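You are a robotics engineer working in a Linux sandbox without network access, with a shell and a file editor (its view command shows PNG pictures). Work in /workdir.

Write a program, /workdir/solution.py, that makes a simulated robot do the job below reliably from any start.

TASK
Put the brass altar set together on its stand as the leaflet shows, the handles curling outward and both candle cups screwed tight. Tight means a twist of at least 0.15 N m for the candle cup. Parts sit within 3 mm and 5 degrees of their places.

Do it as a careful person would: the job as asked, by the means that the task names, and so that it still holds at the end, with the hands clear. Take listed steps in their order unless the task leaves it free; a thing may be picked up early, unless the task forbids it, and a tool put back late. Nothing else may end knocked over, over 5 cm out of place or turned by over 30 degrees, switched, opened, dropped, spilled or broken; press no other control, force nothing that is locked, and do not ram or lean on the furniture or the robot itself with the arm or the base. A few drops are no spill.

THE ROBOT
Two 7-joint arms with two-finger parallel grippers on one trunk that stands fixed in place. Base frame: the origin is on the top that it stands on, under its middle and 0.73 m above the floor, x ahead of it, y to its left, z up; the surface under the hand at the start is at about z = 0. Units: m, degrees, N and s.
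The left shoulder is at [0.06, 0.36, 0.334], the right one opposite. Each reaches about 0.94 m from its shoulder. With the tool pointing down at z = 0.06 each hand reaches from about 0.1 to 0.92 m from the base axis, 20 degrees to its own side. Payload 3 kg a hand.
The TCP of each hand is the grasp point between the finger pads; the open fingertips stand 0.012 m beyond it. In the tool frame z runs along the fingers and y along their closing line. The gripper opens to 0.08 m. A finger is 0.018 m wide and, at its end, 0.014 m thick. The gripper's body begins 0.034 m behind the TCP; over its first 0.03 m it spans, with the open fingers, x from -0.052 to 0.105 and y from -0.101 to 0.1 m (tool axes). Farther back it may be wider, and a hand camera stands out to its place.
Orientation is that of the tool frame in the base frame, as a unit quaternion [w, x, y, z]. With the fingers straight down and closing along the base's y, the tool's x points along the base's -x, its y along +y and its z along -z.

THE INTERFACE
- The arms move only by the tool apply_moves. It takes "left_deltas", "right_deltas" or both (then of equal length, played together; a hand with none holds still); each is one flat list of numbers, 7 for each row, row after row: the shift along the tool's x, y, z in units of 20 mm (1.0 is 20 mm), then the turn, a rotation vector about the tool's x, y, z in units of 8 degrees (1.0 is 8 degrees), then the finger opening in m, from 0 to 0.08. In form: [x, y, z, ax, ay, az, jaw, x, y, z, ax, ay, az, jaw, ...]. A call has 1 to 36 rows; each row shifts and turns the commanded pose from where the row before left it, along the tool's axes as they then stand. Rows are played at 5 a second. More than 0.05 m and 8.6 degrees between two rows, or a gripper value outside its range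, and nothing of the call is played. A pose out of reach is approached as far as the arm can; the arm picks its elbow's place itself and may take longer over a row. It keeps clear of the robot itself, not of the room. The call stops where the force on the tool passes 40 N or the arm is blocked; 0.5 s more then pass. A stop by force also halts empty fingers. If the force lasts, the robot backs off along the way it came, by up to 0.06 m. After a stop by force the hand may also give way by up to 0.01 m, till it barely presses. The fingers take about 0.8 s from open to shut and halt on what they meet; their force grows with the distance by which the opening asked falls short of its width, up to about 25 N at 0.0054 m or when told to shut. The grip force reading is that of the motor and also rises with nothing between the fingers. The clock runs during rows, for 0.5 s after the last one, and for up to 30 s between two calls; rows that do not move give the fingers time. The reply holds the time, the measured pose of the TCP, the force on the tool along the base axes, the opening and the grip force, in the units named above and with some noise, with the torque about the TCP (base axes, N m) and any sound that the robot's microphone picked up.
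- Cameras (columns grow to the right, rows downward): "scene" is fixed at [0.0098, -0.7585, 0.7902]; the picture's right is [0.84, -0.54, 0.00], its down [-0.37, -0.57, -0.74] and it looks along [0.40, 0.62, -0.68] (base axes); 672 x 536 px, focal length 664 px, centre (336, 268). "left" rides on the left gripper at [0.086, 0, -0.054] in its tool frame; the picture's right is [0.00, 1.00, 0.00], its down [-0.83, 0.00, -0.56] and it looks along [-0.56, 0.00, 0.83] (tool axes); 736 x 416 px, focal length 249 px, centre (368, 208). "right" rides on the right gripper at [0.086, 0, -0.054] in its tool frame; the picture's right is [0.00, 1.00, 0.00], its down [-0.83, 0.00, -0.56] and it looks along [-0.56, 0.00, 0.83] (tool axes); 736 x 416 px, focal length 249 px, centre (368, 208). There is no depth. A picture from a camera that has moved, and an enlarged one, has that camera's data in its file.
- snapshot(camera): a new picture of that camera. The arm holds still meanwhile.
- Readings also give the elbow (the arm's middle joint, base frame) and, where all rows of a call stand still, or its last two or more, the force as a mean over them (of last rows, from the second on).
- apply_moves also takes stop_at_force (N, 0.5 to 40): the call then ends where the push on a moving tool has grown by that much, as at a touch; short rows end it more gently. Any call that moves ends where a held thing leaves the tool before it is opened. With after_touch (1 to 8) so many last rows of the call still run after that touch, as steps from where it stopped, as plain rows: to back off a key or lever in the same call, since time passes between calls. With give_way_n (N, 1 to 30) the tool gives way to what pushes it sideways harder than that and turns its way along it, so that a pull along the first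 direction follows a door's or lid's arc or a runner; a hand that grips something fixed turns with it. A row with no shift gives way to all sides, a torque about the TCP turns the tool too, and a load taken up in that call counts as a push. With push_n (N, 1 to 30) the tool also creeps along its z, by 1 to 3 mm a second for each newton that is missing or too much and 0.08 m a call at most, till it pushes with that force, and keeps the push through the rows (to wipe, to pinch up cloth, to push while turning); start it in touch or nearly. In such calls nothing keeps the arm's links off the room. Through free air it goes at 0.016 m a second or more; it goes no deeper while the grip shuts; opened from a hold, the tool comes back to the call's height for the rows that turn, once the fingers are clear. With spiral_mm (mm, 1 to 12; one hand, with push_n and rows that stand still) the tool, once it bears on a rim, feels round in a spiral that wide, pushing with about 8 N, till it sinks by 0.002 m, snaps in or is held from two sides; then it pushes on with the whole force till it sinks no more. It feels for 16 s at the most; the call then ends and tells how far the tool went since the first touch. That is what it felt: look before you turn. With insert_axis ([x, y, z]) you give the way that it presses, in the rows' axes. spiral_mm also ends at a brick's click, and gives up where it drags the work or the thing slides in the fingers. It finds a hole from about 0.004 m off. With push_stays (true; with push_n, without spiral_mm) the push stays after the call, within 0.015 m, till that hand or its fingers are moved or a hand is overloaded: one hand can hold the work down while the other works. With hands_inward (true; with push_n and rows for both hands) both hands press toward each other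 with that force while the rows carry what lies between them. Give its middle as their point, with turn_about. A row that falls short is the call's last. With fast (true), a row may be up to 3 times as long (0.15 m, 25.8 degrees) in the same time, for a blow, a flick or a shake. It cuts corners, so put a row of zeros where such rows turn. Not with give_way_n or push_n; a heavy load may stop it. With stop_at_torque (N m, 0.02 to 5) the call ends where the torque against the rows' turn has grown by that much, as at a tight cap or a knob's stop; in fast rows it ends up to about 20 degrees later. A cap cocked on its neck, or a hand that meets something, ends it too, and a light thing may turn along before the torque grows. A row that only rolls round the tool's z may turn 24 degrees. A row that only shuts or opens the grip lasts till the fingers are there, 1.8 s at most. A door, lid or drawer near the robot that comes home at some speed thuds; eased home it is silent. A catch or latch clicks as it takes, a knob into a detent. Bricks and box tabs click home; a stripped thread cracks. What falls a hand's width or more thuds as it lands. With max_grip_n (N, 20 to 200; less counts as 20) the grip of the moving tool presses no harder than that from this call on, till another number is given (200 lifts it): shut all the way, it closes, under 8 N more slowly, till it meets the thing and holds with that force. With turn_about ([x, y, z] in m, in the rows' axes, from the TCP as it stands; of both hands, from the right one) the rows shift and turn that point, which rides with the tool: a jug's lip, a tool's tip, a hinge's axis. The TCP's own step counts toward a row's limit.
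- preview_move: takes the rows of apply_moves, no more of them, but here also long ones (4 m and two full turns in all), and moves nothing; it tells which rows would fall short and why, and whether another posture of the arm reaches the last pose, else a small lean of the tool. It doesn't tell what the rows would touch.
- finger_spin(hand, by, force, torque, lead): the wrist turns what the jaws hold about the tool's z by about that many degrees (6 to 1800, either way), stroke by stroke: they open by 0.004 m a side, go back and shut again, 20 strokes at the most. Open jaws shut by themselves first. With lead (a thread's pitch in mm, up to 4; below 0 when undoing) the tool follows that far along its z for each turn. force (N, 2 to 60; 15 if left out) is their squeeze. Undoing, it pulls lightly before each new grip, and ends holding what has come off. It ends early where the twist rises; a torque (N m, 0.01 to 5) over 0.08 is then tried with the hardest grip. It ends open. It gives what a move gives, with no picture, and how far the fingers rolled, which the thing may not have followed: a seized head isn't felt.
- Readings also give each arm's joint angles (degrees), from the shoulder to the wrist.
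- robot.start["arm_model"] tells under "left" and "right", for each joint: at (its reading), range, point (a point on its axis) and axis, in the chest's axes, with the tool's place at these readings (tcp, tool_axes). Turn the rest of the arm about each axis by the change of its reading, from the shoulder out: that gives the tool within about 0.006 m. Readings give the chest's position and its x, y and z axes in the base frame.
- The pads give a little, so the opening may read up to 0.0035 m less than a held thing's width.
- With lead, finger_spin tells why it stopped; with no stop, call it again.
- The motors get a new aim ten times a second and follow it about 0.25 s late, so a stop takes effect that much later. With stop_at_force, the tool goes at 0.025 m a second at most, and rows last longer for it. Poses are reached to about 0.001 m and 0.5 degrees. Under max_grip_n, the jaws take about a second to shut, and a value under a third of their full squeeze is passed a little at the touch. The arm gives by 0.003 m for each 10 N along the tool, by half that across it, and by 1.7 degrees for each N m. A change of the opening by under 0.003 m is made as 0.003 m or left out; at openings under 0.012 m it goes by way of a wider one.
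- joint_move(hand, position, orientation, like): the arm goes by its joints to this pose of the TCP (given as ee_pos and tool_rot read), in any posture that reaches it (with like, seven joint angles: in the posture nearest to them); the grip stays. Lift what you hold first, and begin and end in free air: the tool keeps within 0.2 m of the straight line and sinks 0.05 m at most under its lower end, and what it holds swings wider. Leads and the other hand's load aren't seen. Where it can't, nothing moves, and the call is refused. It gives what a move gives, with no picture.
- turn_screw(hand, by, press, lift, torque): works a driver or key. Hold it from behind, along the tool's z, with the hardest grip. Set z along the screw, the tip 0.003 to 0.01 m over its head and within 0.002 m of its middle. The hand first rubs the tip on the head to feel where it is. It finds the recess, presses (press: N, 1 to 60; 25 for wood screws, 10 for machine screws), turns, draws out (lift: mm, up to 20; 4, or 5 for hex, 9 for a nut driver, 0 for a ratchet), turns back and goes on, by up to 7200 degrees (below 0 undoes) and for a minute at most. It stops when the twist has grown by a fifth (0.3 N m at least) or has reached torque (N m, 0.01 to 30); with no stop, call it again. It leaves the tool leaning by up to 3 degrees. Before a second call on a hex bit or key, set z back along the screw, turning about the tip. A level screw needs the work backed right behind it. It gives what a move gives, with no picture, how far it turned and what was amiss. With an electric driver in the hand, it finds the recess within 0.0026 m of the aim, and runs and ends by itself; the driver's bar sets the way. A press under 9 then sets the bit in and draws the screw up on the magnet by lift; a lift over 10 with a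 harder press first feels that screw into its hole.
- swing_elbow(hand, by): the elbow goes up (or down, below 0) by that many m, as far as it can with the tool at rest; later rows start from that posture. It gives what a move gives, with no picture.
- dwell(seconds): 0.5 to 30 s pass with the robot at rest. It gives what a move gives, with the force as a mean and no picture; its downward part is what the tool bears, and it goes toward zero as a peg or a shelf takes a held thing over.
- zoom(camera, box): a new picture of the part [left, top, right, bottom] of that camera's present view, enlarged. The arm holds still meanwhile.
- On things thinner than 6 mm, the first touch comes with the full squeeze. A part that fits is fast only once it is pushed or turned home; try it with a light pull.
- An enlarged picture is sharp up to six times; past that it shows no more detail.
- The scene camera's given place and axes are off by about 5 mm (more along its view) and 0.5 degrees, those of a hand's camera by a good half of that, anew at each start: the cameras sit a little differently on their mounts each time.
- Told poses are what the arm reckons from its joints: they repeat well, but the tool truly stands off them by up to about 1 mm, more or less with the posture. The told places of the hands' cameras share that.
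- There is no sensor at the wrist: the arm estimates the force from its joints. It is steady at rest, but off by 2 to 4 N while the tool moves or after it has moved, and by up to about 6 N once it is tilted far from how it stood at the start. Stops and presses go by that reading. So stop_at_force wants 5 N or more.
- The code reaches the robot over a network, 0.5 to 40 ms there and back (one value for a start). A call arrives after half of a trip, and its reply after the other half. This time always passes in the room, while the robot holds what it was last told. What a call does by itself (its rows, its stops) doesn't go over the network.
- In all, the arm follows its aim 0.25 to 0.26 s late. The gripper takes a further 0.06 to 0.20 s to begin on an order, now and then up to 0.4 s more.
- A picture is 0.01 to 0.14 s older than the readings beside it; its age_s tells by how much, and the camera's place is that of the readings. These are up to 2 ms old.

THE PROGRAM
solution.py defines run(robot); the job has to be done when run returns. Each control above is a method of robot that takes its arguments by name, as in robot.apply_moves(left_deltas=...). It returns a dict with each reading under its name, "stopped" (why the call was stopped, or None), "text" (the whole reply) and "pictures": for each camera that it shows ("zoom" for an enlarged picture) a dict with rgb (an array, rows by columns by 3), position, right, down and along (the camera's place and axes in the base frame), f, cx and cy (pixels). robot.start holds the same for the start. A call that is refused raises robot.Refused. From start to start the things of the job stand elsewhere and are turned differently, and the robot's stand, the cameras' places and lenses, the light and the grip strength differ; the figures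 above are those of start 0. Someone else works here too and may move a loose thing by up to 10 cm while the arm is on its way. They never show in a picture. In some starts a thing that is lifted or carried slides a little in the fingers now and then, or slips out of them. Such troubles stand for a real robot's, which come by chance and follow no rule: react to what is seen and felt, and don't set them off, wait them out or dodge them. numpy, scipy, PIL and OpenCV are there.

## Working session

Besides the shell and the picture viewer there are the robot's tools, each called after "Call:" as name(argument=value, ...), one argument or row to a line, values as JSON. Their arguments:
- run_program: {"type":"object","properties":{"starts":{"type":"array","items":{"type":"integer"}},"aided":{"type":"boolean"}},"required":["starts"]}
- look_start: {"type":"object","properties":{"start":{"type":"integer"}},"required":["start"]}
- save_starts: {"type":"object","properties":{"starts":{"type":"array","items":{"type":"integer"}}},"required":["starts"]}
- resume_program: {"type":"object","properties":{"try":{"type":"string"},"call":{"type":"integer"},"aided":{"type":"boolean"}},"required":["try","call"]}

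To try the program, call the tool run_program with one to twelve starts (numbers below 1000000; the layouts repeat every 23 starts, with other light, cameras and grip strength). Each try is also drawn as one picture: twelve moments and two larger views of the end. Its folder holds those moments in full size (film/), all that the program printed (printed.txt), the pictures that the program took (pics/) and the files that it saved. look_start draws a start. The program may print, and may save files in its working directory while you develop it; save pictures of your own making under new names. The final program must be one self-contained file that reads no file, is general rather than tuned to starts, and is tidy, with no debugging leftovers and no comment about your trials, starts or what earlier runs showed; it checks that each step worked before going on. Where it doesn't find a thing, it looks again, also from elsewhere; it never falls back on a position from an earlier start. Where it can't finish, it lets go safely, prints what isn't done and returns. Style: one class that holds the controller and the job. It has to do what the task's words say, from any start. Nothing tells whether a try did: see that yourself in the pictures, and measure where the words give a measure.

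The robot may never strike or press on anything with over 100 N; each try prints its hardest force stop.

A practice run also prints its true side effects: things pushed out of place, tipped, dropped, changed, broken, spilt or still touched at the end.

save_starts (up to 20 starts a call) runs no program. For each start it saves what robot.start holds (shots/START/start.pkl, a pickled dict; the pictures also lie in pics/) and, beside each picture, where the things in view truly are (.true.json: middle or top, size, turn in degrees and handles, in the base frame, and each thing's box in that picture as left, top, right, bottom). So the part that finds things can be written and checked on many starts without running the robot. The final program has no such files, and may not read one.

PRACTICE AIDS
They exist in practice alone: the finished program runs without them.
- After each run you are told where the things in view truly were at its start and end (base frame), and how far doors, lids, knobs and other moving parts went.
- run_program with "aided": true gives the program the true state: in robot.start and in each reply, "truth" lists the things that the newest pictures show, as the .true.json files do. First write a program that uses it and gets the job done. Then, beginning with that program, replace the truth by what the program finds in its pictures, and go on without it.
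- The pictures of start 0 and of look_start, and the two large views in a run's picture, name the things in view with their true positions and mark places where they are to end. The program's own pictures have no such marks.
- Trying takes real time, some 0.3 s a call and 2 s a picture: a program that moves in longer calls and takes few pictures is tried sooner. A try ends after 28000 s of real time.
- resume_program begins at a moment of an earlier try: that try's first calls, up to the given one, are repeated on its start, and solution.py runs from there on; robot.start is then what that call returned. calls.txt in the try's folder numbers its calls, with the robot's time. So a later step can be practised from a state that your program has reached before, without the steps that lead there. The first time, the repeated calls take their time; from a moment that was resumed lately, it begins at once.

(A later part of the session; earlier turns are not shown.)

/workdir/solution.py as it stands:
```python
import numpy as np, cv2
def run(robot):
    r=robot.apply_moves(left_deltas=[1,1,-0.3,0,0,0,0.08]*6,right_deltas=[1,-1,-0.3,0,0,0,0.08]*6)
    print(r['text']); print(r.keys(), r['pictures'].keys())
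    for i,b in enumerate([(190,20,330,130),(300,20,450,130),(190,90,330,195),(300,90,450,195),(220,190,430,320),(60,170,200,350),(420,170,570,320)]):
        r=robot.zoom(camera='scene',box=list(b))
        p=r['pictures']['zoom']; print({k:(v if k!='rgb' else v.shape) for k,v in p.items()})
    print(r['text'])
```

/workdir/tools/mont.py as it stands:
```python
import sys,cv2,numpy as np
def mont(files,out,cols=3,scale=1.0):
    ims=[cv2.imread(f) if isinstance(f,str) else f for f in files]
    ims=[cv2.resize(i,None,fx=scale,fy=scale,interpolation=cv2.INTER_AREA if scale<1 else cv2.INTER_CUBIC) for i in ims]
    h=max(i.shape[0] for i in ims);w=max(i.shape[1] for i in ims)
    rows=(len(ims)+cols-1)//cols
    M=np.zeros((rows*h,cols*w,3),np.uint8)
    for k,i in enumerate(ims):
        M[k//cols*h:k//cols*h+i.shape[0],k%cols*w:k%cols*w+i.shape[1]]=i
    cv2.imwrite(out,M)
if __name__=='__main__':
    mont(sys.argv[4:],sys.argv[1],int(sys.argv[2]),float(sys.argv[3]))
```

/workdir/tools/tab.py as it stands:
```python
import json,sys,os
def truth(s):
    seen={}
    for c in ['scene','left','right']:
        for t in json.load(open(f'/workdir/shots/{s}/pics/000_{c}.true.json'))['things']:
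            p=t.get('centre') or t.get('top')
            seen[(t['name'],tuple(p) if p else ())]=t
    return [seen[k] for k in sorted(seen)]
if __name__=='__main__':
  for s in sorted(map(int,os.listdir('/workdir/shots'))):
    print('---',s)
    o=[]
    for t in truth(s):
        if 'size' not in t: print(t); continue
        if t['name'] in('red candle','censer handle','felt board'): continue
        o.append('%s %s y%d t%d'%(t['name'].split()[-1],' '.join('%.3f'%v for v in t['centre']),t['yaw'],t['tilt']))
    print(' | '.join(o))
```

Call:
run_program(
  starts=[2],
  aided=true,
)

```text
start 2: the program ran to its end; ended at 2 s after 8 calls; force stops 0; side effects: none; picture: runs/003_start2/film.png
truly, at the start (base frame, m): brass censer middle [0.47, 0.395, 0.064], turned -90.0 degrees; censer handle middle [0.45, 0.077, 0.049], turned 90.0 degrees; censer handle middle [0.45, -0.087, 0.049], turned -90.0 degrees; censer lid middle [0.324, -0.409, 0.04], turned 94.0 degrees; candlestick stem middle [0.297, 0.39, 0.045], turned 129.0 degrees; drip pan middle [0.25, 0.284, 0.021], turned 105.0 degrees; red candle middle [0.45, 0.155, 0.05], turned -90.0 degrees; candlestick stem middle [0.483, -0.232, 0.045], turned -15.0 degrees; drip pan middle [0.407, -0.402, 0.021], turned 98.0 degrees; red candle middle [0.45, -0.165, 0.05], turned -90.0 degrees; candle cup middle [0.387, 0.412, 0.026], turned -170.0 degrees; candle cup middle [0.39, -0.254, 0.026], turned 43.0 degrees; altar set leaflet middle [0.64, -0.005, 0.133], turned -90.0 degrees; felt board middle [0.375, -0.005, 0.014], turned -90.0 degrees; rosewood stand middle [0.335, -0.005, 0.085], turned -90.0 degrees
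truly, at the end (base frame, m): brass censer middle [0.47, 0.395, 0.064], turned -90.0 degrees; censer handle middle [0.45, 0.077, 0.049], turned 90.0 degrees; censer handle middle [0.45, -0.087, 0.049], turned -90.0 degrees; censer lid middle [0.324, -0.409, 0.04], turned 94.0 degrees; candlestick stem middle [0.297, 0.39, 0.045], turned 129.0 degrees; drip pan middle [0.25, 0.284, 0.021], turned 105.0 degrees; red candle middle [0.45, 0.155, 0.05], turned -90.0 degrees; candlestick stem middle [0.483, -0.232, 0.045], turned -15.0 degrees; drip pan middle [0.407, -0.402, 0.021], turned 98.0 degrees; red candle middle [0.45, -0.165, 0.05], turned -90.0 degrees; candle cup middle [0.387, 0.412, 0.026], turned -170.0 degrees; candle cup middle [0.39, -0.254, 0.026], turned 43.0 degrees; altar set leaflet middle [0.64, -0.005, 0.133], turned -90.0 degrees
 a turn about the tool's z of: [170.0, -270.0]
chest position: [-0.0, -0.0, 0.3341]
chest axes: [[1.0, 0.0, 0.0], [0.0, 1.0, 0.0], [0.0, 0.0, 1.0]]
dict_keys(['stopped', 'text', 'time', 'left_ee_pos', 'left_tool_rot', 'left_force', 'left_torque', 'left_grip_width', 'left_grasp_force', 'left_joint angles', 'left_elbow', 'right_ee_pos', 'right_tool_rot', 'right_force', 'right_torque', 'right_grip_width', 'right_grasp_force', 'right_joint angles', 'right_elbow', "left joints allow a turn about the tool's z of", "right joints allow a turn about the tool's z of", 'chest position', 'chest axes', 'truth', 'pictures']) dict_keys([])
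{'position': array([ 0.0099, -0.0228,  1.0832]), 'right': array([-0.0205, -0.9998,  0.    ]), 'down': array([-0.9469,  0.0194, -0.321 ]), 'along': array([ 0.3209, -0.0066, -0.9471]), 'f': 2814.8, 'cx': 700.8, 'cy': 1194.4, 'age_s': 0.036, 'rgb': (536, 672, 3)}
{'position': array([ 0.0099, -0.0228,  1.0832]), 'right': array([-0.0205, -0.9998,  0.    ]), 'down': array([-0.9469,  0.0194, -0.321 ]), 'along': array([ 0.3209, -0.0066, -0.9471]), 'f': 2627.1, 'cx': 161.3, 'cy': 1132.6, 'age_s': 0.053, 'rgb': (536, 672, 3)}
{'position': array([ 0.0099, -0.0228,  1.0832]), 'right': array([-0.0205, -0.9998,  0.    ]), 'down': array([-0.9469,  0.0194, -0.321 ]), 'along': array([ 0.3209, -0.0066, -0.9471]), 'f': 2814.8, 'cx': 700.8, 'cy': 870.4, 'age_s': 0.046, 'rgb': (536, 672, 3)}
{'position': array([ 0.0099, -0.0228,  1.0832]), 'right': array([-0.0205, -0.9998,  0.    ]), 'down': array([-0.9469,  0.0194, -0.321 ]), 'along': array([ 0.3209, -0.0066, -0.9471]), 'f': 2627.1, 'cx': 161.3, 'cy': 830.2, 'age_s': 0.03, 'rgb': (536, 672, 3)}
{'position': array([ 0.0099, -0.0228,  1.0832]), 'right': array([-0.0205, -0.9998,  0.    ]), 'down': array([-0.9469,  0.0194, -0.321 ]), 'along': array([ 0.3209, -0.0066, -0.9471]), 'f': 1876.5, 'cx': 371.2, 'cy': 309.6, 'age_s': 0.046, 'rgb': (536, 672, 3)}
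{'position': array([ 0.0099, -0.0228,  1.0832]), 'right': array([-0.0205, -0.9998,  0.    ]), 'down': array([-0.9469,  0.0194, -0.321 ]), 'along': array([ 0.3209, -0.0066, -0.9471]), 'f': 1746.2, 'cx': 949.4, 'cy': 291.8, 'age_s': 0.02, 'rgb': (536, 672, 3)}
{'position': array([ 0.0099, -0.0228,  1.0832]), 'right': array([-0.0205, -0.9998,  0.    ]), 'down': array([-0.9469,  0.0194, -0.321 ]), 'along': array([ 0.3209, -0.0066, -0.9471]), 'f': 2095.5, 'cx': -232.2, 'cy': 350.2, 'age_s': 0.047, 'rgb': (536, 672, 3)}
3.57 times; it has an f, cx and cy of its own
```

```bash
cd /workdir; ls runs/003_start2 runs/003_start2/*/; cat runs/003_start2/printed.txt | head -40; cat runs/003_start2/calls.txt; python3 tools/mont.py pics/m1.png 2 1 runs/003_start2/pics/*zoom*.png
```

```text
runs/003_start2:
calls.txt
film
film.png
pics
printed.txt
solution.py

runs/003_start2/film/:
00_0s.png
01_0s.png
02_0s.png
03_0s.png
04_0s.png
05_0s.png
06_2s.png
07_2s.png
08_2s.png
09_2s.png
10_2s.png
11_2s.png

runs/003_start2/pics/:
000_left.json
000_left.png
000_right.json
000_right.png
000_scene.json
000_scene.png
002_zoom.json
002_zoom.png
003_zoom.json
003_zoom.png
004_zoom.json
004_zoom.png
005_zoom.json
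005_zoom.png
006_zoom.json
006_zoom.png
007_zoom.json
007_zoom.png
008_zoom.json
008_zoom.png
time: 1.8
left_ee_pos: [0.4766, 0.3146, 0.3493]
left_tool_rot: [0.0, 0.0, 1.0, -0.001]
left_force: [0.6, -1.4, -0.9]
left_torque: [0.12, -0.1, -0.14]
left_grip_width: 0.08
left_grasp_force: 0.0
left_joint angles: [7.7, -23.2, -1.4, 140.2, -0.5, 62.9, 6.7]
left_elbow: [0.012, 0.369, 0.6568]
right_ee_pos: [0.4564, -0.3117, 0.3783]
right_tool_rot: [0.001, 0.0, 1.0, 0.001]
right_force: [-0.4, 1.5, -0.1]
right_torque: [-0.09, 0.07, 0.06]
right_grip_width: 0.08
right_grasp_force: 0.0
right_joint angles: [8.9, -28.1, -1.7, 140.0, -0.8, 68.1, 7.7]
right_elbow: [-0.0149, -0.374, 0.6522]
left joints allow a turn about the tool's z of: [260.0, -120.0]
right joints allow a turn about the tool's z of: [170.0, -270.0]
chest position: [-0.0, -0.0, 0.3341]
chest axes: [[1.0, 0.0, 0.0], [0.0, 1.0, 0.0], [0.0, 0.0, 1.0]]
dict_keys(['stopped', 'text', 'time', 'left_ee_pos', 'left_tool_rot', 'left_force', 'left_torque', 'left_grip_width', 'left_grasp_force', 'left_joint angles', 'left_elbow', 'right_ee_pos', 'right_tool_rot', 'right_force', 'right_torque', 'right_grip_width', 'right_grasp_force', 'right_joint angles', 'right_elbow', "left joints allow a turn about the tool's z of", "right joints allow a turn about the tool's z of", 'chest position', 'chest axes', 'truth', 'pictures']) dict_keys([])
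{'position': array([ 0.0099, -0.0228,  1.0832]), 'right': array([-0.0205, -0.9998,  0.    ]), 'down': array([-0.9469,  0.0194, -0.321 ]), 'along': array([ 0.3209, -0.0066, -0.9471]), 'f': 2814.8, 'cx': 700.8, 'cy': 1194.4, 'age_s': 0.036, 'rgb': (536, 672, 3)}
{'position': array([ 0.0099, -0.0228,  1.0832]), 'right': array([-0.0205, -0.9998,  0.    ]), 'down': array([-0.9469,  0.0194, -0.321 ]), 'along': array([ 0.3209, -0.0066, -0.9471]), 'f': 2627.1, 'cx': 161.3, 'cy': 1132.6, 'age_s': 0.053, 'rgb': (536, 672, 3)}
{'position': array([ 0.0099, -0.0228,  1.0832]), 'right': array([-0.0205, -0.9998,  0.    ]), 'down': array([-0.9469,  0.0194, -0.321 ]), 'along': array([ 0.3209, -0.0066, -0.9471]), 'f': 2814.8, 'cx': 700.8, 'cy': 870.4, 'age_s': 0.046, 'rgb': (536, 672, 3)}
{'position': array([ 0.0099, -0.0228,  1.0832]), 'right': array([-0.0205, -0.9998,  0.    ]), 'down': array([-0.9469,  0.0194, -0.321 ]), 'along': array([ 0.3209, -0.0066, -0.9471]), 'f': 2627.1, 'cx': 161.3, 'cy': 830.2, 'age_s': 0.03, 'rgb': (536, 672, 3)}
{'position': array([ 0.0099, -0.0228,  1.0832]), 'right': array([-0.0205, -0.9998,  0.    ]), 'down': array([-0.9469,  0.0194, -0.321 ]), 'along': array([ 0.3209, -0.0066, -0.9471]), 'f': 1876.5, 'cx': 371.2, 'cy': 309.6, 'age_s': 0.046, 'rgb': (536, 672, 3)}
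{'position': array([ 0.0099, -0.0228,  1.0832]), 'right': array([-0.0205, -0.9998,  0.    ]), 'down': array([-0.9469,  0.0194, -0.321 ]), 'along': array([ 0.3209, -0.0066, -0.9471]), 'f': 1746.2, 'cx': 949.4, 'cy': 291.8, 'age_s': 0.02, 'rgb': (536, 672, 3)}
{'position': array([ 0.0099, -0.0228,  1.0832]), 'right': array([-0.0205, -0.9998,  0.    ]), 'down': array([-0.9469,  0.0194, -0.321 ]), 'along': array([ 0.3209, -0.0066, -0.9471]), 'f': 2095.5, 'cx': -232.2, 'cy': 350.2, 'age_s': 0.047, 'rgb': (536, 672, 3)}
3.57 times; it has an f, cx and cy of its own
1 1.8 s apply_moves
2 1.8 s zoom
3 1.9 s zoom
4 1.9 s zoom
5 2.0 s zoom
6 2.0 s zoom
7 2.1 s zoom
8 2.1 s zoom
```

View /workdir/pics/m1.png

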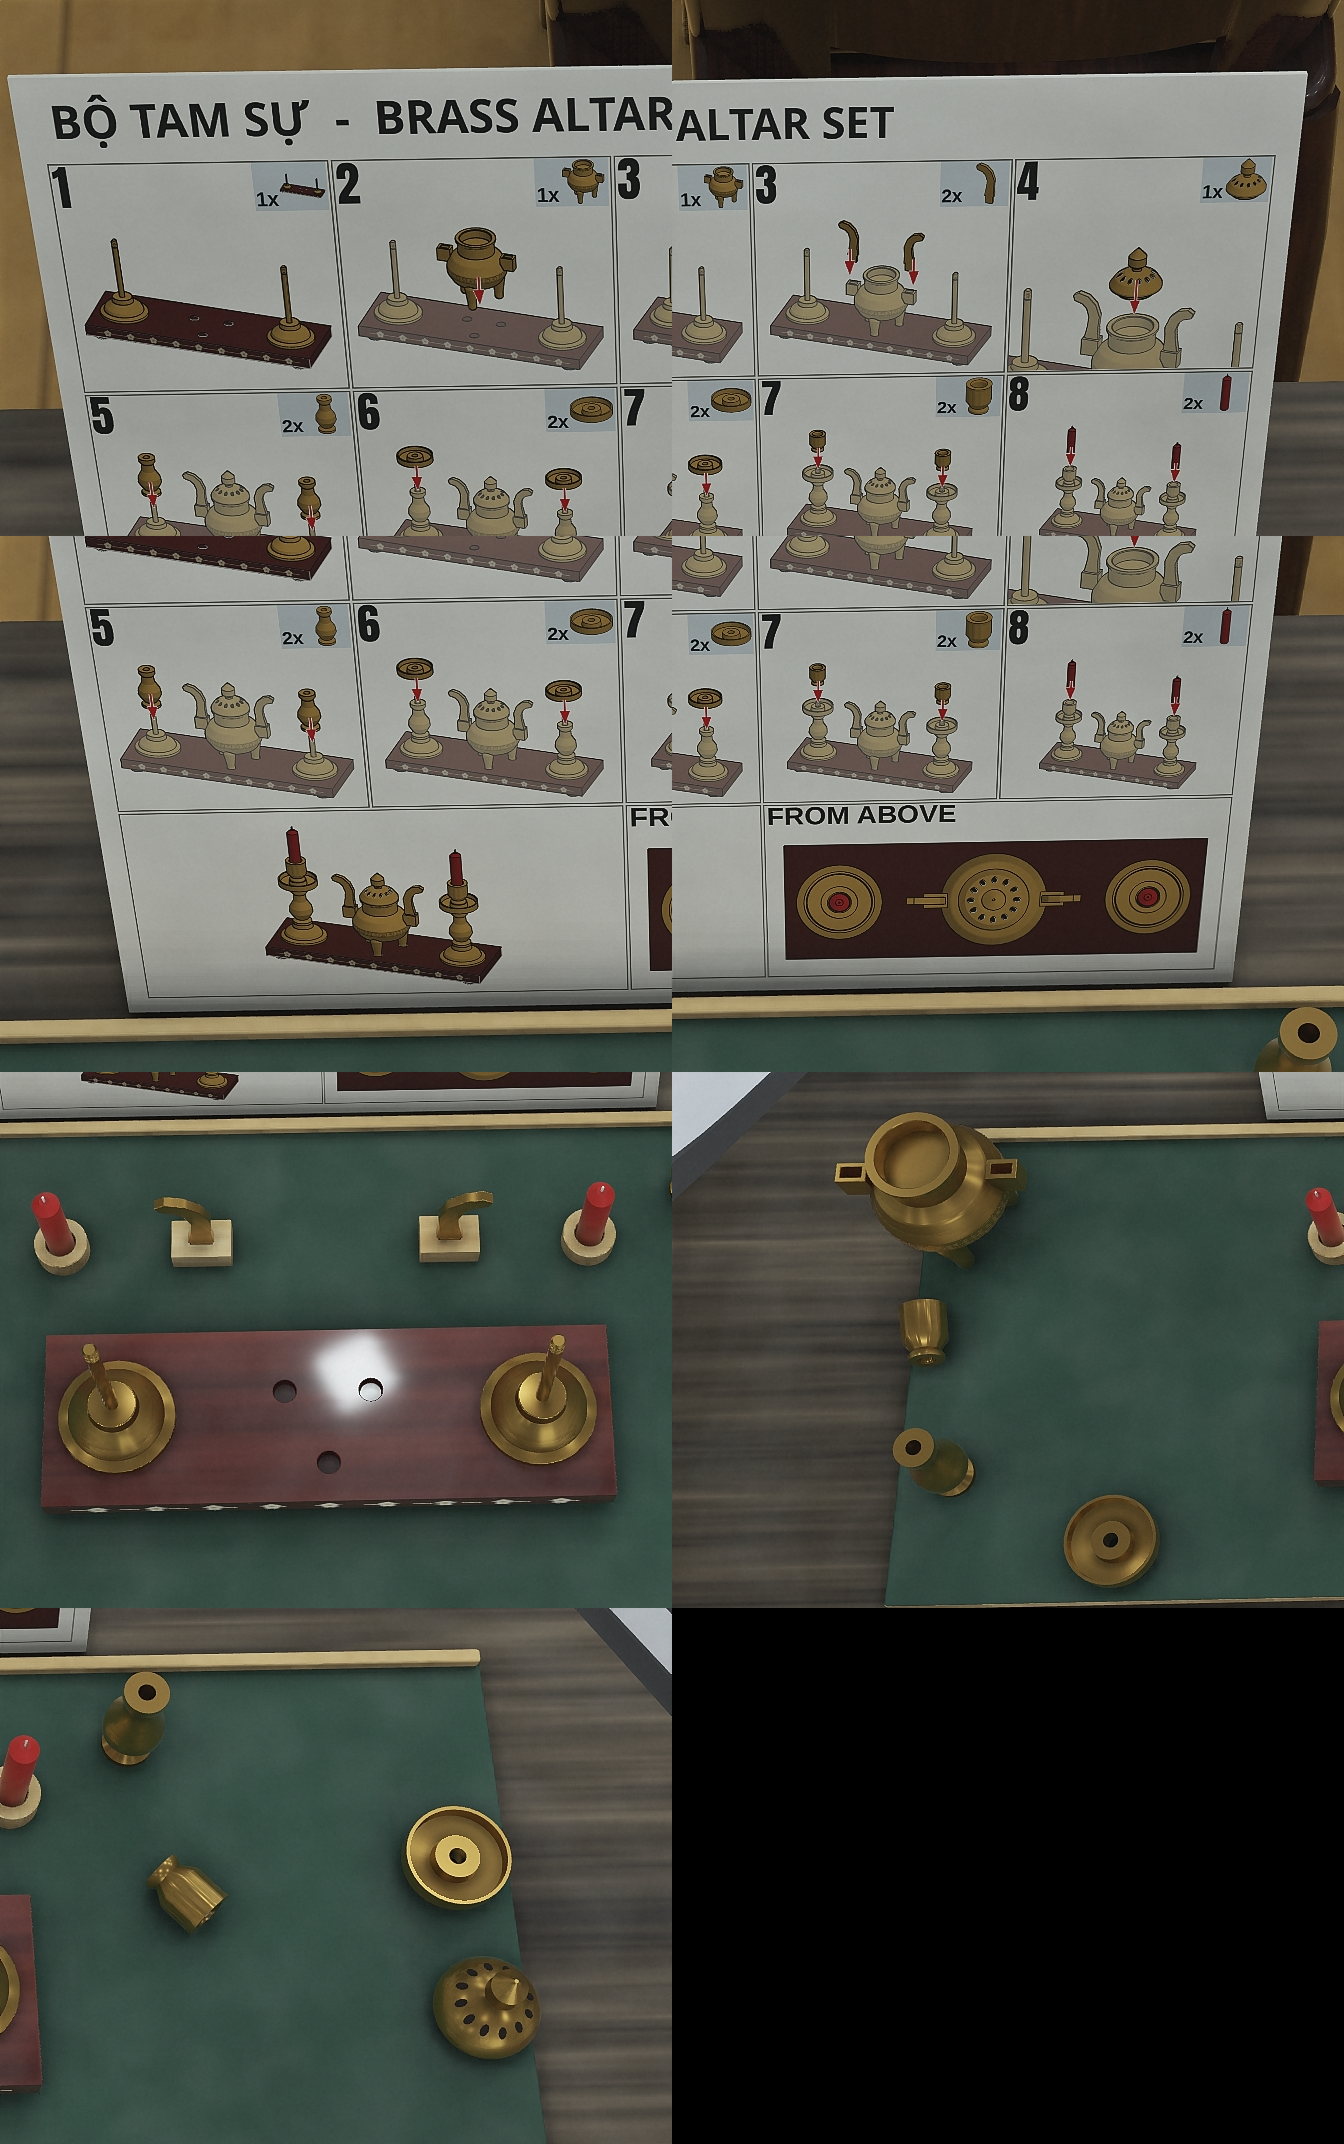

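```bash
cd /workdir
mkdir -p dev; cat > dev/base.py <<'E'
import numpy as np, cv2, pickle, time
from scipy.spatial.transform import Rotation as Rot
def unit(v):
    v=np.asarray(v,float); return v/np.linalg.norm(v)
def frame(z,x):
    z=unit(z); x=np.asarray(x,float); x=unit(x-z*(x@z)); return np.c_[x,np.cross(z,x),z]
def rot(axis,deg): return Rot.from_rotvec(unit(axis)*np.radians(deg)).as_matrix()
X,Y,Z=np.eye(3)
DOWN=frame(-Z,-X)
def down(yaw): return rot(Z,yaw)@DOWN
class B:
    def __init__(s,robot):
        s.robot=robot; s.r=robot.start; s.jaw={h:s.r[h+'_grip_width'] if s.r[h+'_grip_width']>0.075 else 0.0 for h in('left','right')}
        s.jaw={h:min(v,0.08) for h,v in s.jaw.items()}
        s.truth=robot.start.get('truth'); s.log=[]
    def call(s,name,**k):
        r=getattr(s.robot,name)(**k)
        if 'left_ee_pos' in r: s.r=r
        return r
    def pose(s,h):
        q=s.r[h+'_tool_rot']; return np.array(s.r[h+'_ee_pos']),Rot.from_quat([q[1],q[2],q[3],q[0]]).as_matrix()
    def rows(s,h,path,step=0.035,turn=7.5):
        p0,R0=s.pose(h); out=[]
        for p1,R1 in path:
            p1=np.array(p1,float)
            rv=Rot.from_matrix(R0.T@R1).as_rotvec()
            n=max(1,int(np.ceil(max(np.linalg.norm(p1-p0)/step,np.degrees(np.linalg.norm(rv))/turn))))
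            R=R0
            for i in range(n):
                out.append(list(R.T@(p1-p0)/n/0.02)+list(np.degrees(rv)/n/8)+[s.jaw[h]])
                R=R@Rot.from_rotvec(rv/n).as_matrix()
            p0,R0=p1,R1
        return out
    def go(s,h,p,R=None,step=0.035,turn=7.5,**k):
        if R is None: R=s.pose(h)[1]
        rows=s.rows(h,[(p,R)],step,turn)
        for i in range(0,len(rows),36):
            r=s.call('apply_moves',**{h+'_deltas':[float(v) for row in rows[i:i+36] for v in row]},**k)
            if r['stopped']: print('stopped',r['stopped']); break
        return r
    def grip(s,h,w,n=1,**k):
        s.jaw[h]=w
        return s.call('apply_moves',**{h+'_deltas':[0,0,0,0,0,0,w]*n},**k)
    def show(s,h,tag=''):
        r=s.r; p,R=s.pose(h)
        print(tag,h,'t%.1f'%r['time'],p.round(4),'z',R[:,2].round(3),'F',r[h+'_force'],'T',r[h+'_torque'],'w',r[h+'_grip_width'],'g',r[h+'_grasp_force'],'q',r[h+'_joint angles'],r['stopped'])
    def snap(s,cam,tag=''):
        r=s.call('snapshot',camera=cam); p=r['pictures'][cam]; s.keep(p,cam,tag,r); return p
    def keep(s,p,cam,tag,r):
        s.log.append(dict(pic=p,cam=cam,tag=tag,truth=r.get('truth'),pose={h:s.pose(h) for h in('left','right')},read={k:v for k,v in s.r.items() if k not in('pictures','truth','text')}))
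    def camera(s,cam):
        p=s.robot.start['pictures'].get(cam)
        if cam=='scene': return p
        R=s.pose(cam)[1]; c=s.pose(cam)[0]+R@[0.086,0,-0.054]
        return dict(position=c,right=R@Y,down=R@[-0.8265,0,-0.563],along=R@[-0.563,0,0.8265],f=p['f'] if p else 248.8,cx=368,cy=208)
    def zoomat(s,cam,P,size,tag=''):
        c=s.camera(cam); d=np.array(P)-c['position']; z=d@c['along']
        u=c['cx']+c['f']*(d@c['right'])/z; v=c['cy']+c['f']*(d@c['down'])/z; h=c['f']*size/z/2
        W,H=2*c['cx'],2*c['cy']; h=min(h,H/2); w=h*W/H
        u=np.clip(u,w,W-w); v=np.clip(v,h,H-h)
        r=s.call('zoom',camera=cam,box=[int(u-w),int(v-h),int(u+w),int(v+h)]); p=r['pictures']['zoom']; s.keep(p,cam,tag,r); return p
    def aim(s,P,d,dist,side=None):
        "tool pose whose camera looks along d at P"
        d=unit(d); right=unit(np.cross(Z,d)) if side is None else unit(side)
        right=unit(right-d*(right@d)); dn=np.cross(d,right)
        R=np.c_[right,dn,d]@np.c_[Y,[-0.8265,0,-0.563],[-0.563,0,0.8265]].T
        R=Rot.from_matrix(R).as_matrix()
        return np.array(P)-d*dist-R@[0.086,0,-0.054],R
    def find(s,name,side=0):
        c=[t for t in s.truth if t['name']==name]
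        c.sort(key=lambda t:-side*t['centre'][1]); return c[0]
    def save(s): pickle.dump(s.log,open('log.pkl','wb'))
def run(robot):
    b=B(robot)
    try: job(b)
    finally: b.save()
E
cat > dev/e1.py <<'E'
def job(b):
    c=b.camera('scene'); print(c['position'])
    b.go('right',[0.35,-0.45,0.4],DOWN)
    P=np.array([0.42,0.22,0.25]); d=unit(P-c['position'])
    for y in (unit(-d),):
        z=unit(-Z-y*(-Z@y)); R=np.c_[np.cross(y,z),y,z]
        t=time.time()
        b.go('left',P,R); b.show('left'); 
        b.zoomat('scene',P-R[:,2]*0.08,0.32,'side')
        b.zoomat('scene',P-R[:,2]*0.02,0.14,'side')
        R2=R@rot(Z,90)
        b.go('left',P,R2); b.show('left')
        b.zoomat('scene',P-R[:,2]*0.06,0.28,'front')
        b.zoomat('scene',P-R[:,2]*0.02,0.14,'front')
        b.grip('left',0.0); b.show('left')
        b.zoomat('scene',P-R[:,2]*0.02,0.14,'front')
        b.snap('left')
        print(b.robot.preview_move(left_deltas=[0,0,0,0,12,0,0.08,20,20,20,0,0,0,0.08]))
E
cat dev/base.py dev/e1.py > solution.py; python3 -c "
import json
for s in range(23): print(s,json.load(open(f'/workdir/shots/{s}/pics/000_scene.json'))['position'],json.load(open(f'/workdir/shots/{s}/pics/000_scene.json'))['f'],json.load(open(f'/workdir/shots/{s}/pics/000_left.json'))['f'],json.load(open(f'/workdir/shots/{s}/pics/000_right.json'))['f'])"
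```

```text
0 [0.0098, -0.7585, 0.7902] 663.5 248.8 248.8
1 [-0.3161, 0.7394, 1.5228] 736.3 248.8 248.8
2 [0.0099, -0.0228, 1.0832] 586.4 248.8 248.8
3 [-0.1908, -0.3334, 0.8765] 624.0 248.8 248.8
4 [0.0972, 0.7665, 0.6608] 588.5 248.8 248.8
5 [0.1188, 0.077, 1.069] 709.7 248.8 248.8
6 [0.0243, -0.7449, 0.6851] 593.2 248.8 248.8
7 [-0.0861, 0.7947, 0.6556] 675.5 248.8 248.8
8 [-0.1202, 1.0599, 0.7232] 664.6 248.8 248.8
9 [0.1176, -0.7716, 0.6419] 588.6 248.8 248.8
10 [0.1159, -0.7913, 0.6931] 553.2 248.8 248.8
11 [0.0212, -0.0656, 1.0649] 641.3 248.8 248.8
12 [0.0178, 0.6895, 0.8325] 669.1 248.8 248.8
13 [-0.0262, -0.0649, 1.1121] 627.9 248.8 248.8
14 [0.0481, -0.0586, 1.132] 606.3 248.8 248.8
15 [-0.0404, 0.117, 1.0566] 603.7 248.8 248.8
16 [0.0916, 0.8064, 0.8001] 624.7 248.8 248.8
17 [0.0479, 0.8441, 0.8171] 540.0 248.8 248.8
18 [0.114, -0.0056, 1.0846] 588.8 248.8 248.8
19 [-0.079, 0.7399, 0.7894] 589.1 248.8 248.8
20 [0.0957, 0.821, 0.6926] 606.7 248.8 248.8
21 [-0.0103, -0.2483, 0.9725] 539.1 248.8 248.8
22 [0.1102, 0.0678, 1.1154] 689.3 248.8 248.8
```

Call:
run_program(
  starts=[4],
  aided=true,
)

```text
start 4: the program ran to its end; ended at 9 s after 11 calls; force stops 0; side effects: none; picture: runs/004_start4/film.png
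truly, at the start (base frame, m): brass censer middle [0.475, 0.351, 0.064], turned 122.0 degrees; censer handle middle [0.45, 0.077, 0.049], turned 90.0 degrees; censer handle middle [0.45, -0.087, 0.049], turned -90.0 degrees; censer lid middle [0.327, -0.373, 0.04], turned -134.0 degrees; candlestick stem middle [0.234, -0.011, 0.045], turned -174.0 degrees; drip pan middle [0.325, 0.382, 0.021], turned -176.0 degrees; red candle middle [0.45, 0.155, 0.05], turned -90.0 degrees; candlestick stem middle [0.506, -0.353, 0.045], turned -87.0 degrees; drip pan middle [0.432, -0.387, 0.021], turned -96.0 degrees; red candle middle [0.45, -0.165, 0.05], turned -90.0 degrees; candle cup middle [0.379, 0.255, 0.026], turned -109.0 degrees; candle cup middle [0.396, -0.229, 0.026], turned 61.0 degrees; altar set leaflet middle [0.64, -0.005, 0.133], turned -90.0 degrees; rosewood stand middle [0.335, -0.005, 0.085], turned -90.0 degrees; felt board middle [0.375, -0.005, 0.014], turned -90.0 degrees
truly, at the end (base frame, m): brass censer middle [0.475, 0.351, 0.064], turned 122.0 degrees; censer handle middle [0.45, 0.077, 0.049], turned 90.0 degrees; censer handle middle [0.45, -0.087, 0.049], turned -90.0 degrees; censer lid middle [0.327, -0.373, 0.04], turned -134.0 degrees; candlestick stem middle [0.234, -0.011, 0.045], turned -174.0 degrees; drip pan middle [0.325, 0.382, 0.021], turned -176.0 degrees; red candle middle [0.45, 0.155, 0.05], turned -90.0 degrees; candlestick stem middle [0.506, -0.353, 0.045], turned -87.0 degrees; drip pan middle [0.432, -0.387, 0.021], turned -96.0 degrees; red candle middle [0.45, -0.165, 0.05], turned -90.0 degrees; candle cup middle [0.379, 0.255, 0.026], turned -109.0 degrees; candle cup middle [0.396, -0.229, 0.026], turned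 61.0 degrees; rosewood stand middle [0.335, -0.005, 0.085], turned -90.0 degrees; felt board middle [0.375, -0.005, 0.014], turned -90.0 degrees; altar set leaflet middle [0.64, -0.005, 0.133], turned -90.0 degrees
with the tool turned by [11.0, 22.0, -17.0] degrees about the base axes)', 'left hand would fall short': 'row 2 (row 2: the arm is stretched; short by 0.038 m and 0.0 degrees; no clear posture reaches the last pose from here; it does with the tool turned by [11.0, 22.0, -17.0] degrees about the base axes)', 'truth': [{'name': 'brass censer', 'centre': [0.475, 0.351, 0.064], 'size': [0.111, 0.082, 0.103], 'yaw': 122.0, 'tilt': 0, 'foot_top_z': [0.012, 0.115]}, {'name': 'censer handle', 'centre': [0.45, 0.077, 0.049], 'size': [0.029, 0.006, 0.07], 'yaw': 90.0, 'tilt': 0, 'foot_top_z': [0.014, 0.084]}, {'name': 'censer handle', 'centre': [0.45, -0.087, 0.049], 'size': [0.029, 0.006, 0.07], 'yaw': -90.0, 'tilt': 0, 'foot_top_z': [0.014, 0.084]}, {'name': 'censer lid', 'centre': [0.327, -0.373, 0.04], 'size': [0.056, 0.056, 0.055], 'yaw': -134.0, 'tilt': 0, 'foot_top_z': [0.012, 0.067]}, {'name': 'candlestick stem', 'centre': [0.234, -0.011, 0.045], 'size': [0.033, 0.033, 0.066], 'yaw': -174.0, 'tilt': 0, 'foot_top_z': [0.012, 0.078]}, {'name': 'drip pan', 'centre': [0.325, 0.382, 0.021], 'size': [0.056, 0.056, 0.018], 'yaw': -176.0, 'tilt': 0, 'foot_top_z': [0.012, 0.03]}, {'name': 'red candle', 'centre': [0.45, 0.155, 0.05], 'size': [0.016, 0.016, 0.075], 'yaw': -90.0, 'tilt': 0, 'foot_top_z': [0.012, 0.087]}, {'name': 'candlestick stem', 'centre': [0.506, -0.353, 0.045], 'size': [0.033, 0.033, 0.066], 'yaw': -87.0, 'tilt': 0, 'foot_top_z': [0.012, 0.078]}, {'name': 'drip pan', 'centre': [0.432, -0.387, 0.021], 'size': [0.056, 0.056, 0.018], 'yaw': -96.0, 'tilt':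 0, 'foot_top_z': [0.012, 0.03]}, {'name': 'red candle', 'centre': [0.45, -0.165, 0.05], 'size': [0.016, 0.016, 0.075], 'yaw': -90.0, 'tilt': 0, 'foot_top_z': [0.012, 0.087]}, {'name': 'candle cup', 'centre': [0.379, 0.255, 0.026], 'size': [0.028, 0.028, 0.036], 'yaw': -109.0, 'tilt': 90, 'foot_top_z': [0.012, 0.04]}, {'name': 'candle cup', 'centre': [0.396, -0.229, 0.026], 'size': [0.028, 0.028, 0.036], 'yaw': 61.0, 'tilt': 90, 'foot_top_z': [0.012, 0.04]}, {'name': 'rosewood stand', 'centre': [0.335, -0.005, 0.085], 'size': [0.33, 0.104, 0.145], 'yaw': -90.0, 'tilt': 0, 'foot_top_z': [0.012, 0.157]}, {'name': 'felt board', 'centre': [0.375, -0.005, 0.014], 'size': [0.86, 0.32, 0.028], 'yaw': -90.0, 'tilt': 0, 'foot_top_z': [0.0, 0.028]}, {'name': 'altar set leaflet', 'centre': [0.64, -0.005, 0.133], 'size': [0.42, 0.193, 0.265], 'yaw': -90.0, 'tilt': 0, 'foot_top_z': [0.0, 0.265]}], 'pictures': {}}
```

```bash
cd /workdir; ls runs/004_start4; cut -c1-300 runs/004_start4/printed.txt; python3 tools/mont.py pics/m1.png 3 0.85 runs/004_start4/pics/*zoom*.png runs/004_start4/pics/01*left.png
```

```text
calls.txt
film
film.png
log.pkl
pics
printed.txt
solution.py
[0.0972 0.7665 0.6608]
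 left t4.1 [0.4197 0.221  0.2496] z [-0.272  0.472 -0.838] F [1.3, -0.5, 0.7] T [-0.1, 0.09, -0.01] w 0.08 g 0.1 q [15.4, -4.6, 13.5, 135.2, -15.7, 78.6, 66.3] None
 left t7.3 [0.4205 0.2191 0.2514] z [-0.281  0.462 -0.841] F [1.9, -0.5, -0.9] T [-0.1, 0.17, 0.13] w 0.08 g 0.1 q [17.8, -4.4, 11.0, 134.7, -15.2, 79.0, -24.2] None
 left t8.7 [0.4204 0.2191 0.2513] z [-0.28   0.461 -0.842] F [1.8, -0.6, -0.7] T [-0.11, 0.16, 0.11] w 0.0 g 19.7 q [17.8, -4.4, 11.0, 134.7, -15.2, 79.0, -24.1] None
{'stopped': None, 'text': 'left hand would fall short: row 2 (row 2: the arm is stretched; short by 0.038 m and 0.0 degrees; no clear posture reaches the last pose from here; it does with the tool turned by [11.0, 22.0, -17.0] degrees about the base axes)', 'left hand would fall short': 'row 2 (row 
```

View /workdir/pics/m1.png

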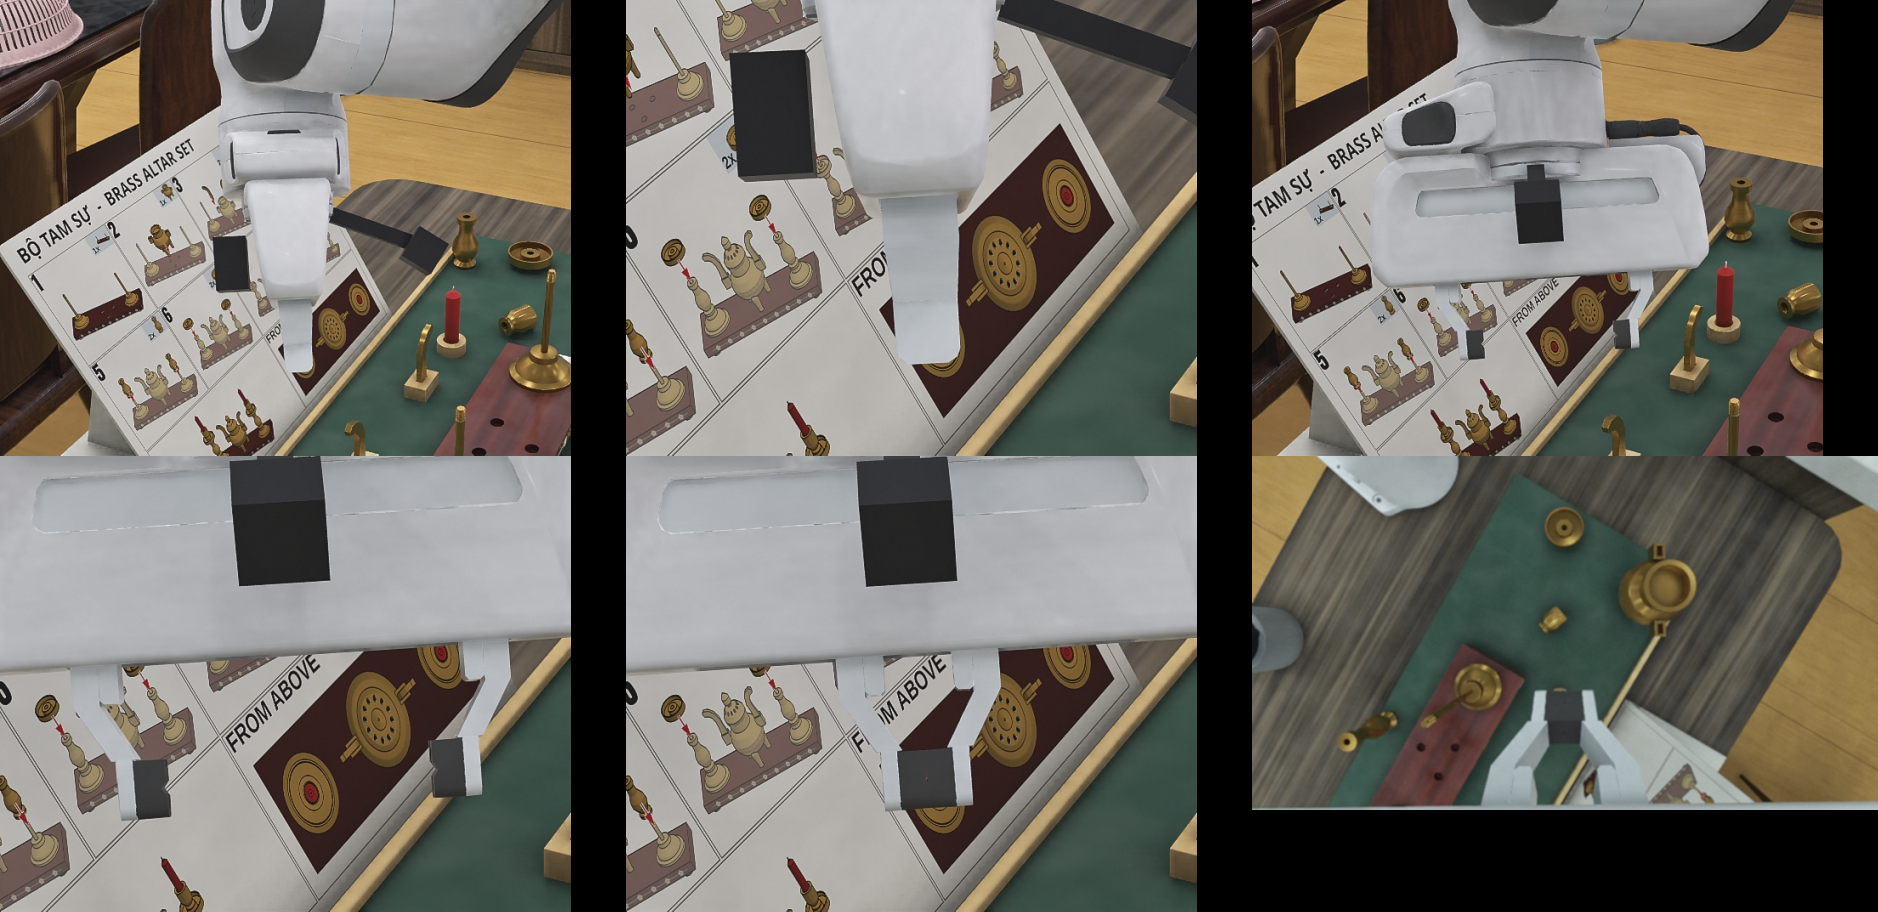

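```bash
cd /workdir; cat >> dev/base.py <<'E'
import builtins
_out=open('out.txt','w')
def print(*a,**k): builtins.print(*a,**k,file=_out,flush=True)
def dirn(az,el):
    a,e=np.radians([az,el]); return np.array([np.cos(a)*np.cos(e),np.sin(a)*np.cos(e),-np.sin(e)])
def look(b,h,P,az,el,dist,size,tag,safe=0.25,full=False):
    p,R=b.aim(P,dirn(az,el),dist,side=dirn(az+90,0))
    p0,R0=b.pose(h)
    if safe:
        b.go(h,[p0[0],p0[1],max(p0[2],safe)],R0); b.go(h,[p[0],p[1],max(p[2],safe)],R)
    b.go(h,p,R); b.show(h,tag)
    b.zoomat(h,P,size,tag)
    if full: b.snap(h,tag+'_full')
E
cat > dev/e2.py <<'E'
def job(b):
    b.go('right',[0.35,-0.45,0.3],DOWN)
    h='left'
    C=np.array(b.find('brass censer')['centre'])
    look(b,h,C,-90,4,0.22,0.125,'censer_side',full=True)
    look(b,h,C,-60,40,0.22,0.135,'censer_ob',full=True)
    look(b,h,C,0,90,0.26,0.125,'censer_top',full=True)
    look(b,h,C,0,20,0.2,0.125,'censer_front',full=True)
    S=np.array(b.find('candlestick stem',1)['centre'])
    look(b,h,S,-90,3,0.17,0.08,'stem_side')
    P=np.array(b.find('candle cup',1)['centre'])
    look(b,h,P,0,90,0.17,0.05,'cup_top',full=True)
    P=np.array(b.find('drip pan',1)['centre'])
    look(b,h,P,0,90,0.16,0.07,'pan_top',full=True)
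    P=np.array([0.335,0.12,0.095])
    look(b,h,P,-90,0,0.18,0.14,'rod_side',full=True)
    b.zoomat(h,[0.335,0.12,0.145],0.05,'rod_tip')
    P=np.array([0.335,-0.005,0.035])
    look(b,h,P,0,90,0.25,0.12,'holes',full=True,safe=0.26)
    b.zoomat(h,[0.335,0.12,0.06],0.12,'rod_top')
    b.go('left',[0.35,0.45,0.3],DOWN)
    h='right'
    P=np.array(b.find('censer lid')['centre'])
    look(b,h,P,90,4,0.17,0.07,'lid_side',full=True)
    look(b,h,P,0,90,0.17,0.07,'lid_top',full=True)
    P=np.array(b.find('drip pan',-1)['centre'])
    look(b,h,P,90,10,0.17,0.05,'pan_side',full=True)
    look(b,h,P,60,45,0.17,0.06,'pan_ob',full=True)
    P=np.array(b.find('candle cup',-1)['centre'])
    look(b,h,P,43,35,0.16,0.05,'cup_a',full=True)
    look(b,h,P,-137,35,0.16,0.05,'cup_b',full=True)
    P=np.array(b.find('censer handle',-1)['centre'])
    look(b,h,P,0,12,0.2,0.09,'handle_side',full=True)
    P=np.array(b.find('red candle',-1)['centre'])
    b.zoomat(h,P,0.1,'candle_side')
E
cat dev/base.py dev/e2.py > solution.py
```

```text
(no output)
```

Call:
run_program(
  starts=[2],
  aided=true,
)

```text
start 2: the program ran to its end; ended at 93 s after 84 calls; force stops 0; side effects: herb spinner crank was changed; picture: runs/005_start2/film.png
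truly, at the start (base frame, m): brass censer middle [0.47, 0.395, 0.064], turned -90.0 degrees; censer handle middle [0.45, 0.077, 0.049], turned 90.0 degrees; censer handle middle [0.45, -0.087, 0.049], turned -90.0 degrees; censer lid middle [0.324, -0.409, 0.04], turned 94.0 degrees; candlestick stem middle [0.297, 0.39, 0.045], turned 129.0 degrees; drip pan middle [0.25, 0.284, 0.021], turned 105.0 degrees; red candle middle [0.45, 0.155, 0.05], turned -90.0 degrees; candlestick stem middle [0.483, -0.232, 0.045], turned -15.0 degrees; drip pan middle [0.407, -0.402, 0.021], turned 98.0 degrees; red candle middle [0.45, -0.165, 0.05], turned -90.0 degrees; candle cup middle [0.387, 0.412, 0.026], turned -170.0 degrees; candle cup middle [0.39, -0.254, 0.026], turned 43.0 degrees; altar set leaflet middle [0.64, -0.005, 0.133], turned -90.0 degrees; felt board middle [0.375, -0.005, 0.014], turned -90.0 degrees; rosewood stand middle [0.335, -0.005, 0.085], turned -90.0 degrees
truly, at the end (base frame, m): brass censer middle [0.47, 0.395, 0.064], turned -90.0 degrees; censer handle middle [0.45, 0.077, 0.049], turned 90.0 degrees; censer handle middle [0.45, -0.087, 0.049], turned -90.0 degrees; censer lid middle [0.324, -0.409, 0.04], turned 94.0 degrees; candlestick stem middle [0.297, 0.39, 0.045], turned 129.0 degrees; drip pan middle [0.25, 0.284, 0.021], turned 105.0 degrees; red candle middle [0.45, 0.155, 0.05], turned -90.0 degrees; candlestick stem middle [0.483, -0.232, 0.045], turned -15.0 degrees; drip pan middle [0.407, -0.402, 0.021], turned 98.0 degrees; red candle middle [0.45, -0.165, 0.05], turned -90.0 degrees; candle cup middle [0.392, -0.257, 0.026], turned -47.0 degrees; rosewood stand middle [0.335, -0.005, 0.085], turned -90.0 degrees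; felt board middle [0.375, -0.005, 0.014], turned -90.0 degrees; altar set leaflet middle [0.64, -0.005, 0.133], turned -90.0 degrees
truly, parts that move: herb spinner crank turns from 0 (shut) to 360 (open) degrees: -43.8 at the start, -43.8 to -43.8 on the way, -43.8 at the end
```

```bash
cd /workdir; R=$(ls -d runs/* | tail -1); cut -c1-230 $R/out.txt; cat > tools/lg.py <<'E'
import pickle,glob,cv2,numpy as np,sys
sys.path.insert(0,'/workdir/tools')
from mont import mont
def load(n=None):
    d=sorted(glob.glob('/workdir/runs/*'))[-1] if n is None else glob.glob('/workdir/runs/%03d_*'%n)[0]
    return pickle.load(open(d+'/log.pkl','rb'))
def img(e):
    im=np.ascontiguousarray(e['pic']['rgb'][...,::-1]); 
    cv2.putText(im,e['tag'],(5,18),0,0.6,(0,255,255),1); return im
if __name__=='__main__':
    L=load()
    mont([img(e) for e in L if 'full' not in e['tag'] and (len(sys.argv)<4 or any(t in e['tag'] for t in sys.argv[3:]))],'/workdir/pics/m1.png',int(sys.argv[1]),float(sys.argv[2]))
E
python3 tools/lg.py 4 0.66
```

```text
stopped stopped in row 4 (left hand): the arm was blocked (hand on something outside); the commanded pose is now the measured one
censer_side left t8.0 [0.4719 0.5196 0.1578] z [ 0.001 -0.781 -0.624] F [-0.4, -0.6, 2.3] T [0.16, -0.13, 0.11] w 0.08 g 0.1 q [-4.0, 20.2, -33.7, 126.8, 48.2, 82.8, -157.2] stopped in row 4 (left hand): the arm was blocked (hand 
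censer_ob left t12.5 [0.4338 0.4559 0.176 ] z [ 0.133 -0.237 -0.962] F [-0.8, -0.3, 2.7] T [-0.05, -0.23, 0.15] w 0.08 g 0.1 q [0.0, -12.2, -18.1, 159.5, 23.2, 31.0, -97.8] None
censer_top left t17.2 [0.5104 0.3951 0.2312] z [-0.567 -0.001 -0.824] F [-0.3, 2.5, 1.6] T [-0.19, -0.42, 0.2] w 0.08 g 0.0 q [-6.7, 11.7, 3.2, 117.0, -2.5, 85.9, -2.2] None
censer_front left t21.9 [0.3971 0.395  0.2484] z [ 0.475 -0.003 -0.88 ] F [-1.5, 0.1, 0.7] T [0.04, -0.07, -0.03] w 0.08 g 0.2 q [-50.1, -65.1, 58.5, 173.6, 81.9, 50.5, -57.9] None
stem_side left t24.2 [0.3974 0.3948 0.2492] z [ 0.475 -0.004 -0.88 ] F [-1.4, 1.2, -1.2] T [-0.07, -0.13, 0.0] w 0.08 g 0.0 q [-50.1, -65.1, 58.2, 173.6, 81.6, 50.6, -57.8] None
cup_top left t28.9 [0.4283 0.4116 0.1047] z [-0.55  -0.007 -0.835] F [-0.9, -1.0, 8.8] T [-0.14, -0.95, 0.03] w 0.08 g 0.0 q [-111.7, -46.8, 107.1, 134.9, 38.8, 75.2, -38.5] None
pan_top left t34.0 [0.2905 0.285  0.0877] z [-0.566  0.008 -0.825] F [1.1, 0.8, 3.7] T [-0.06, -0.38, 0.2] w 0.08 g 0.0 q [-71.1, -51.7, 97.5, 156.3, 56.4, 80.3, -31.6] None
rod_side left t40.9 [0.3341 0.207  0.1354] z [-0.006 -0.83  -0.558] F [1.5, -0.1, 0.3] T [0.0, -0.06, 0.12] w 0.08 g 0.1 q [-35.2, -9.0, 42.2, 168.4, 86.0, 61.8, -158.4] None
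holes left t47.3 [ 0.3759 -0.0053  0.1911] z [-0.562 -0.002 -0.827] F [0.9, 0.9, 1.9] T [-0.14, -0.37, 0.14] w 0.08 g 0.1 q [-71.4, -49.6, 100.8, 116.0, 57.8, 99.8, 4.0] None
lid_side right t56.8 [ 0.3238 -0.4825  0.0865] z [ 0.001  0.787 -0.617] F [-0.1, 0.3, 0.7] T [0.03, -0.06, 0.11] w 0.08 g 0.1 q [49.4, -54.9, -110.6, 152.8, -23.4, 56.1, -117.5] None
lid_top right t63.5 [ 0.3638 -0.4087  0.1161] z [-0.567  0.001 -0.824] F [-0.5, 2.5, 1.2] T [-0.19, -0.22, 0.34] w 0.08 g 0.0 q [16.3, 4.7, -23.1, 149.1, -2.5, 61.0, -5.5] None
pan_side right t70.2 [ 0.4074 -0.4706  0.0742] z [ 0.004  0.717 -0.697] F [0.5, -0.1, -1.7] T [0.28, 0.13, 0.12] w 0.08 g 0.0 q [73.9, -44.0, -116.1, 146.9, -6.2, 43.9, -122.7] None
pan_ob right t75.6 [ 0.3942 -0.4239  0.1042] z [ 0.092  0.163 -0.982] F [1.1, 0.7, 0.8] T [0.09, 0.11, 0.21] w 0.08 g 0.2 q [47.0, -7.7, -60.7, 168.1, 16.6, 13.3, -89.8] None
cup_a right t79.8 [ 0.3665 -0.275   0.2384] z [ 0.26   0.247 -0.934] F [-0.5, 1.1, -0.2] T [0.07, 0.0, 0.12] w 0.08 g 0.1 q [54.7, -66.3, -61.6, 173.8, -62.1, 48.4, 7.1] None
cup_b right t87.5 [ 0.4132 -0.2331  0.0985] z [-0.257 -0.246 -0.935] F [-1.4, 3.7, 2.0] T [-0.29, -0.33, 0.2] w 0.08 g 0.0 q [115.1, -81.6, -93.9, 140.1, -76.8, 98.9, -147.8] None
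handle_side right t93.0 [ 0.3734 -0.1371  0.2468] z [ 0.478 -0.371 -0.796] F [1.7, 1.1, 1.6] T [0.03, 0.18, -0.31] w 0.08 g 0.0 q [132.4, -75.8, -69.3, 152.2, -88.5, 116.5, -208.5] None
```

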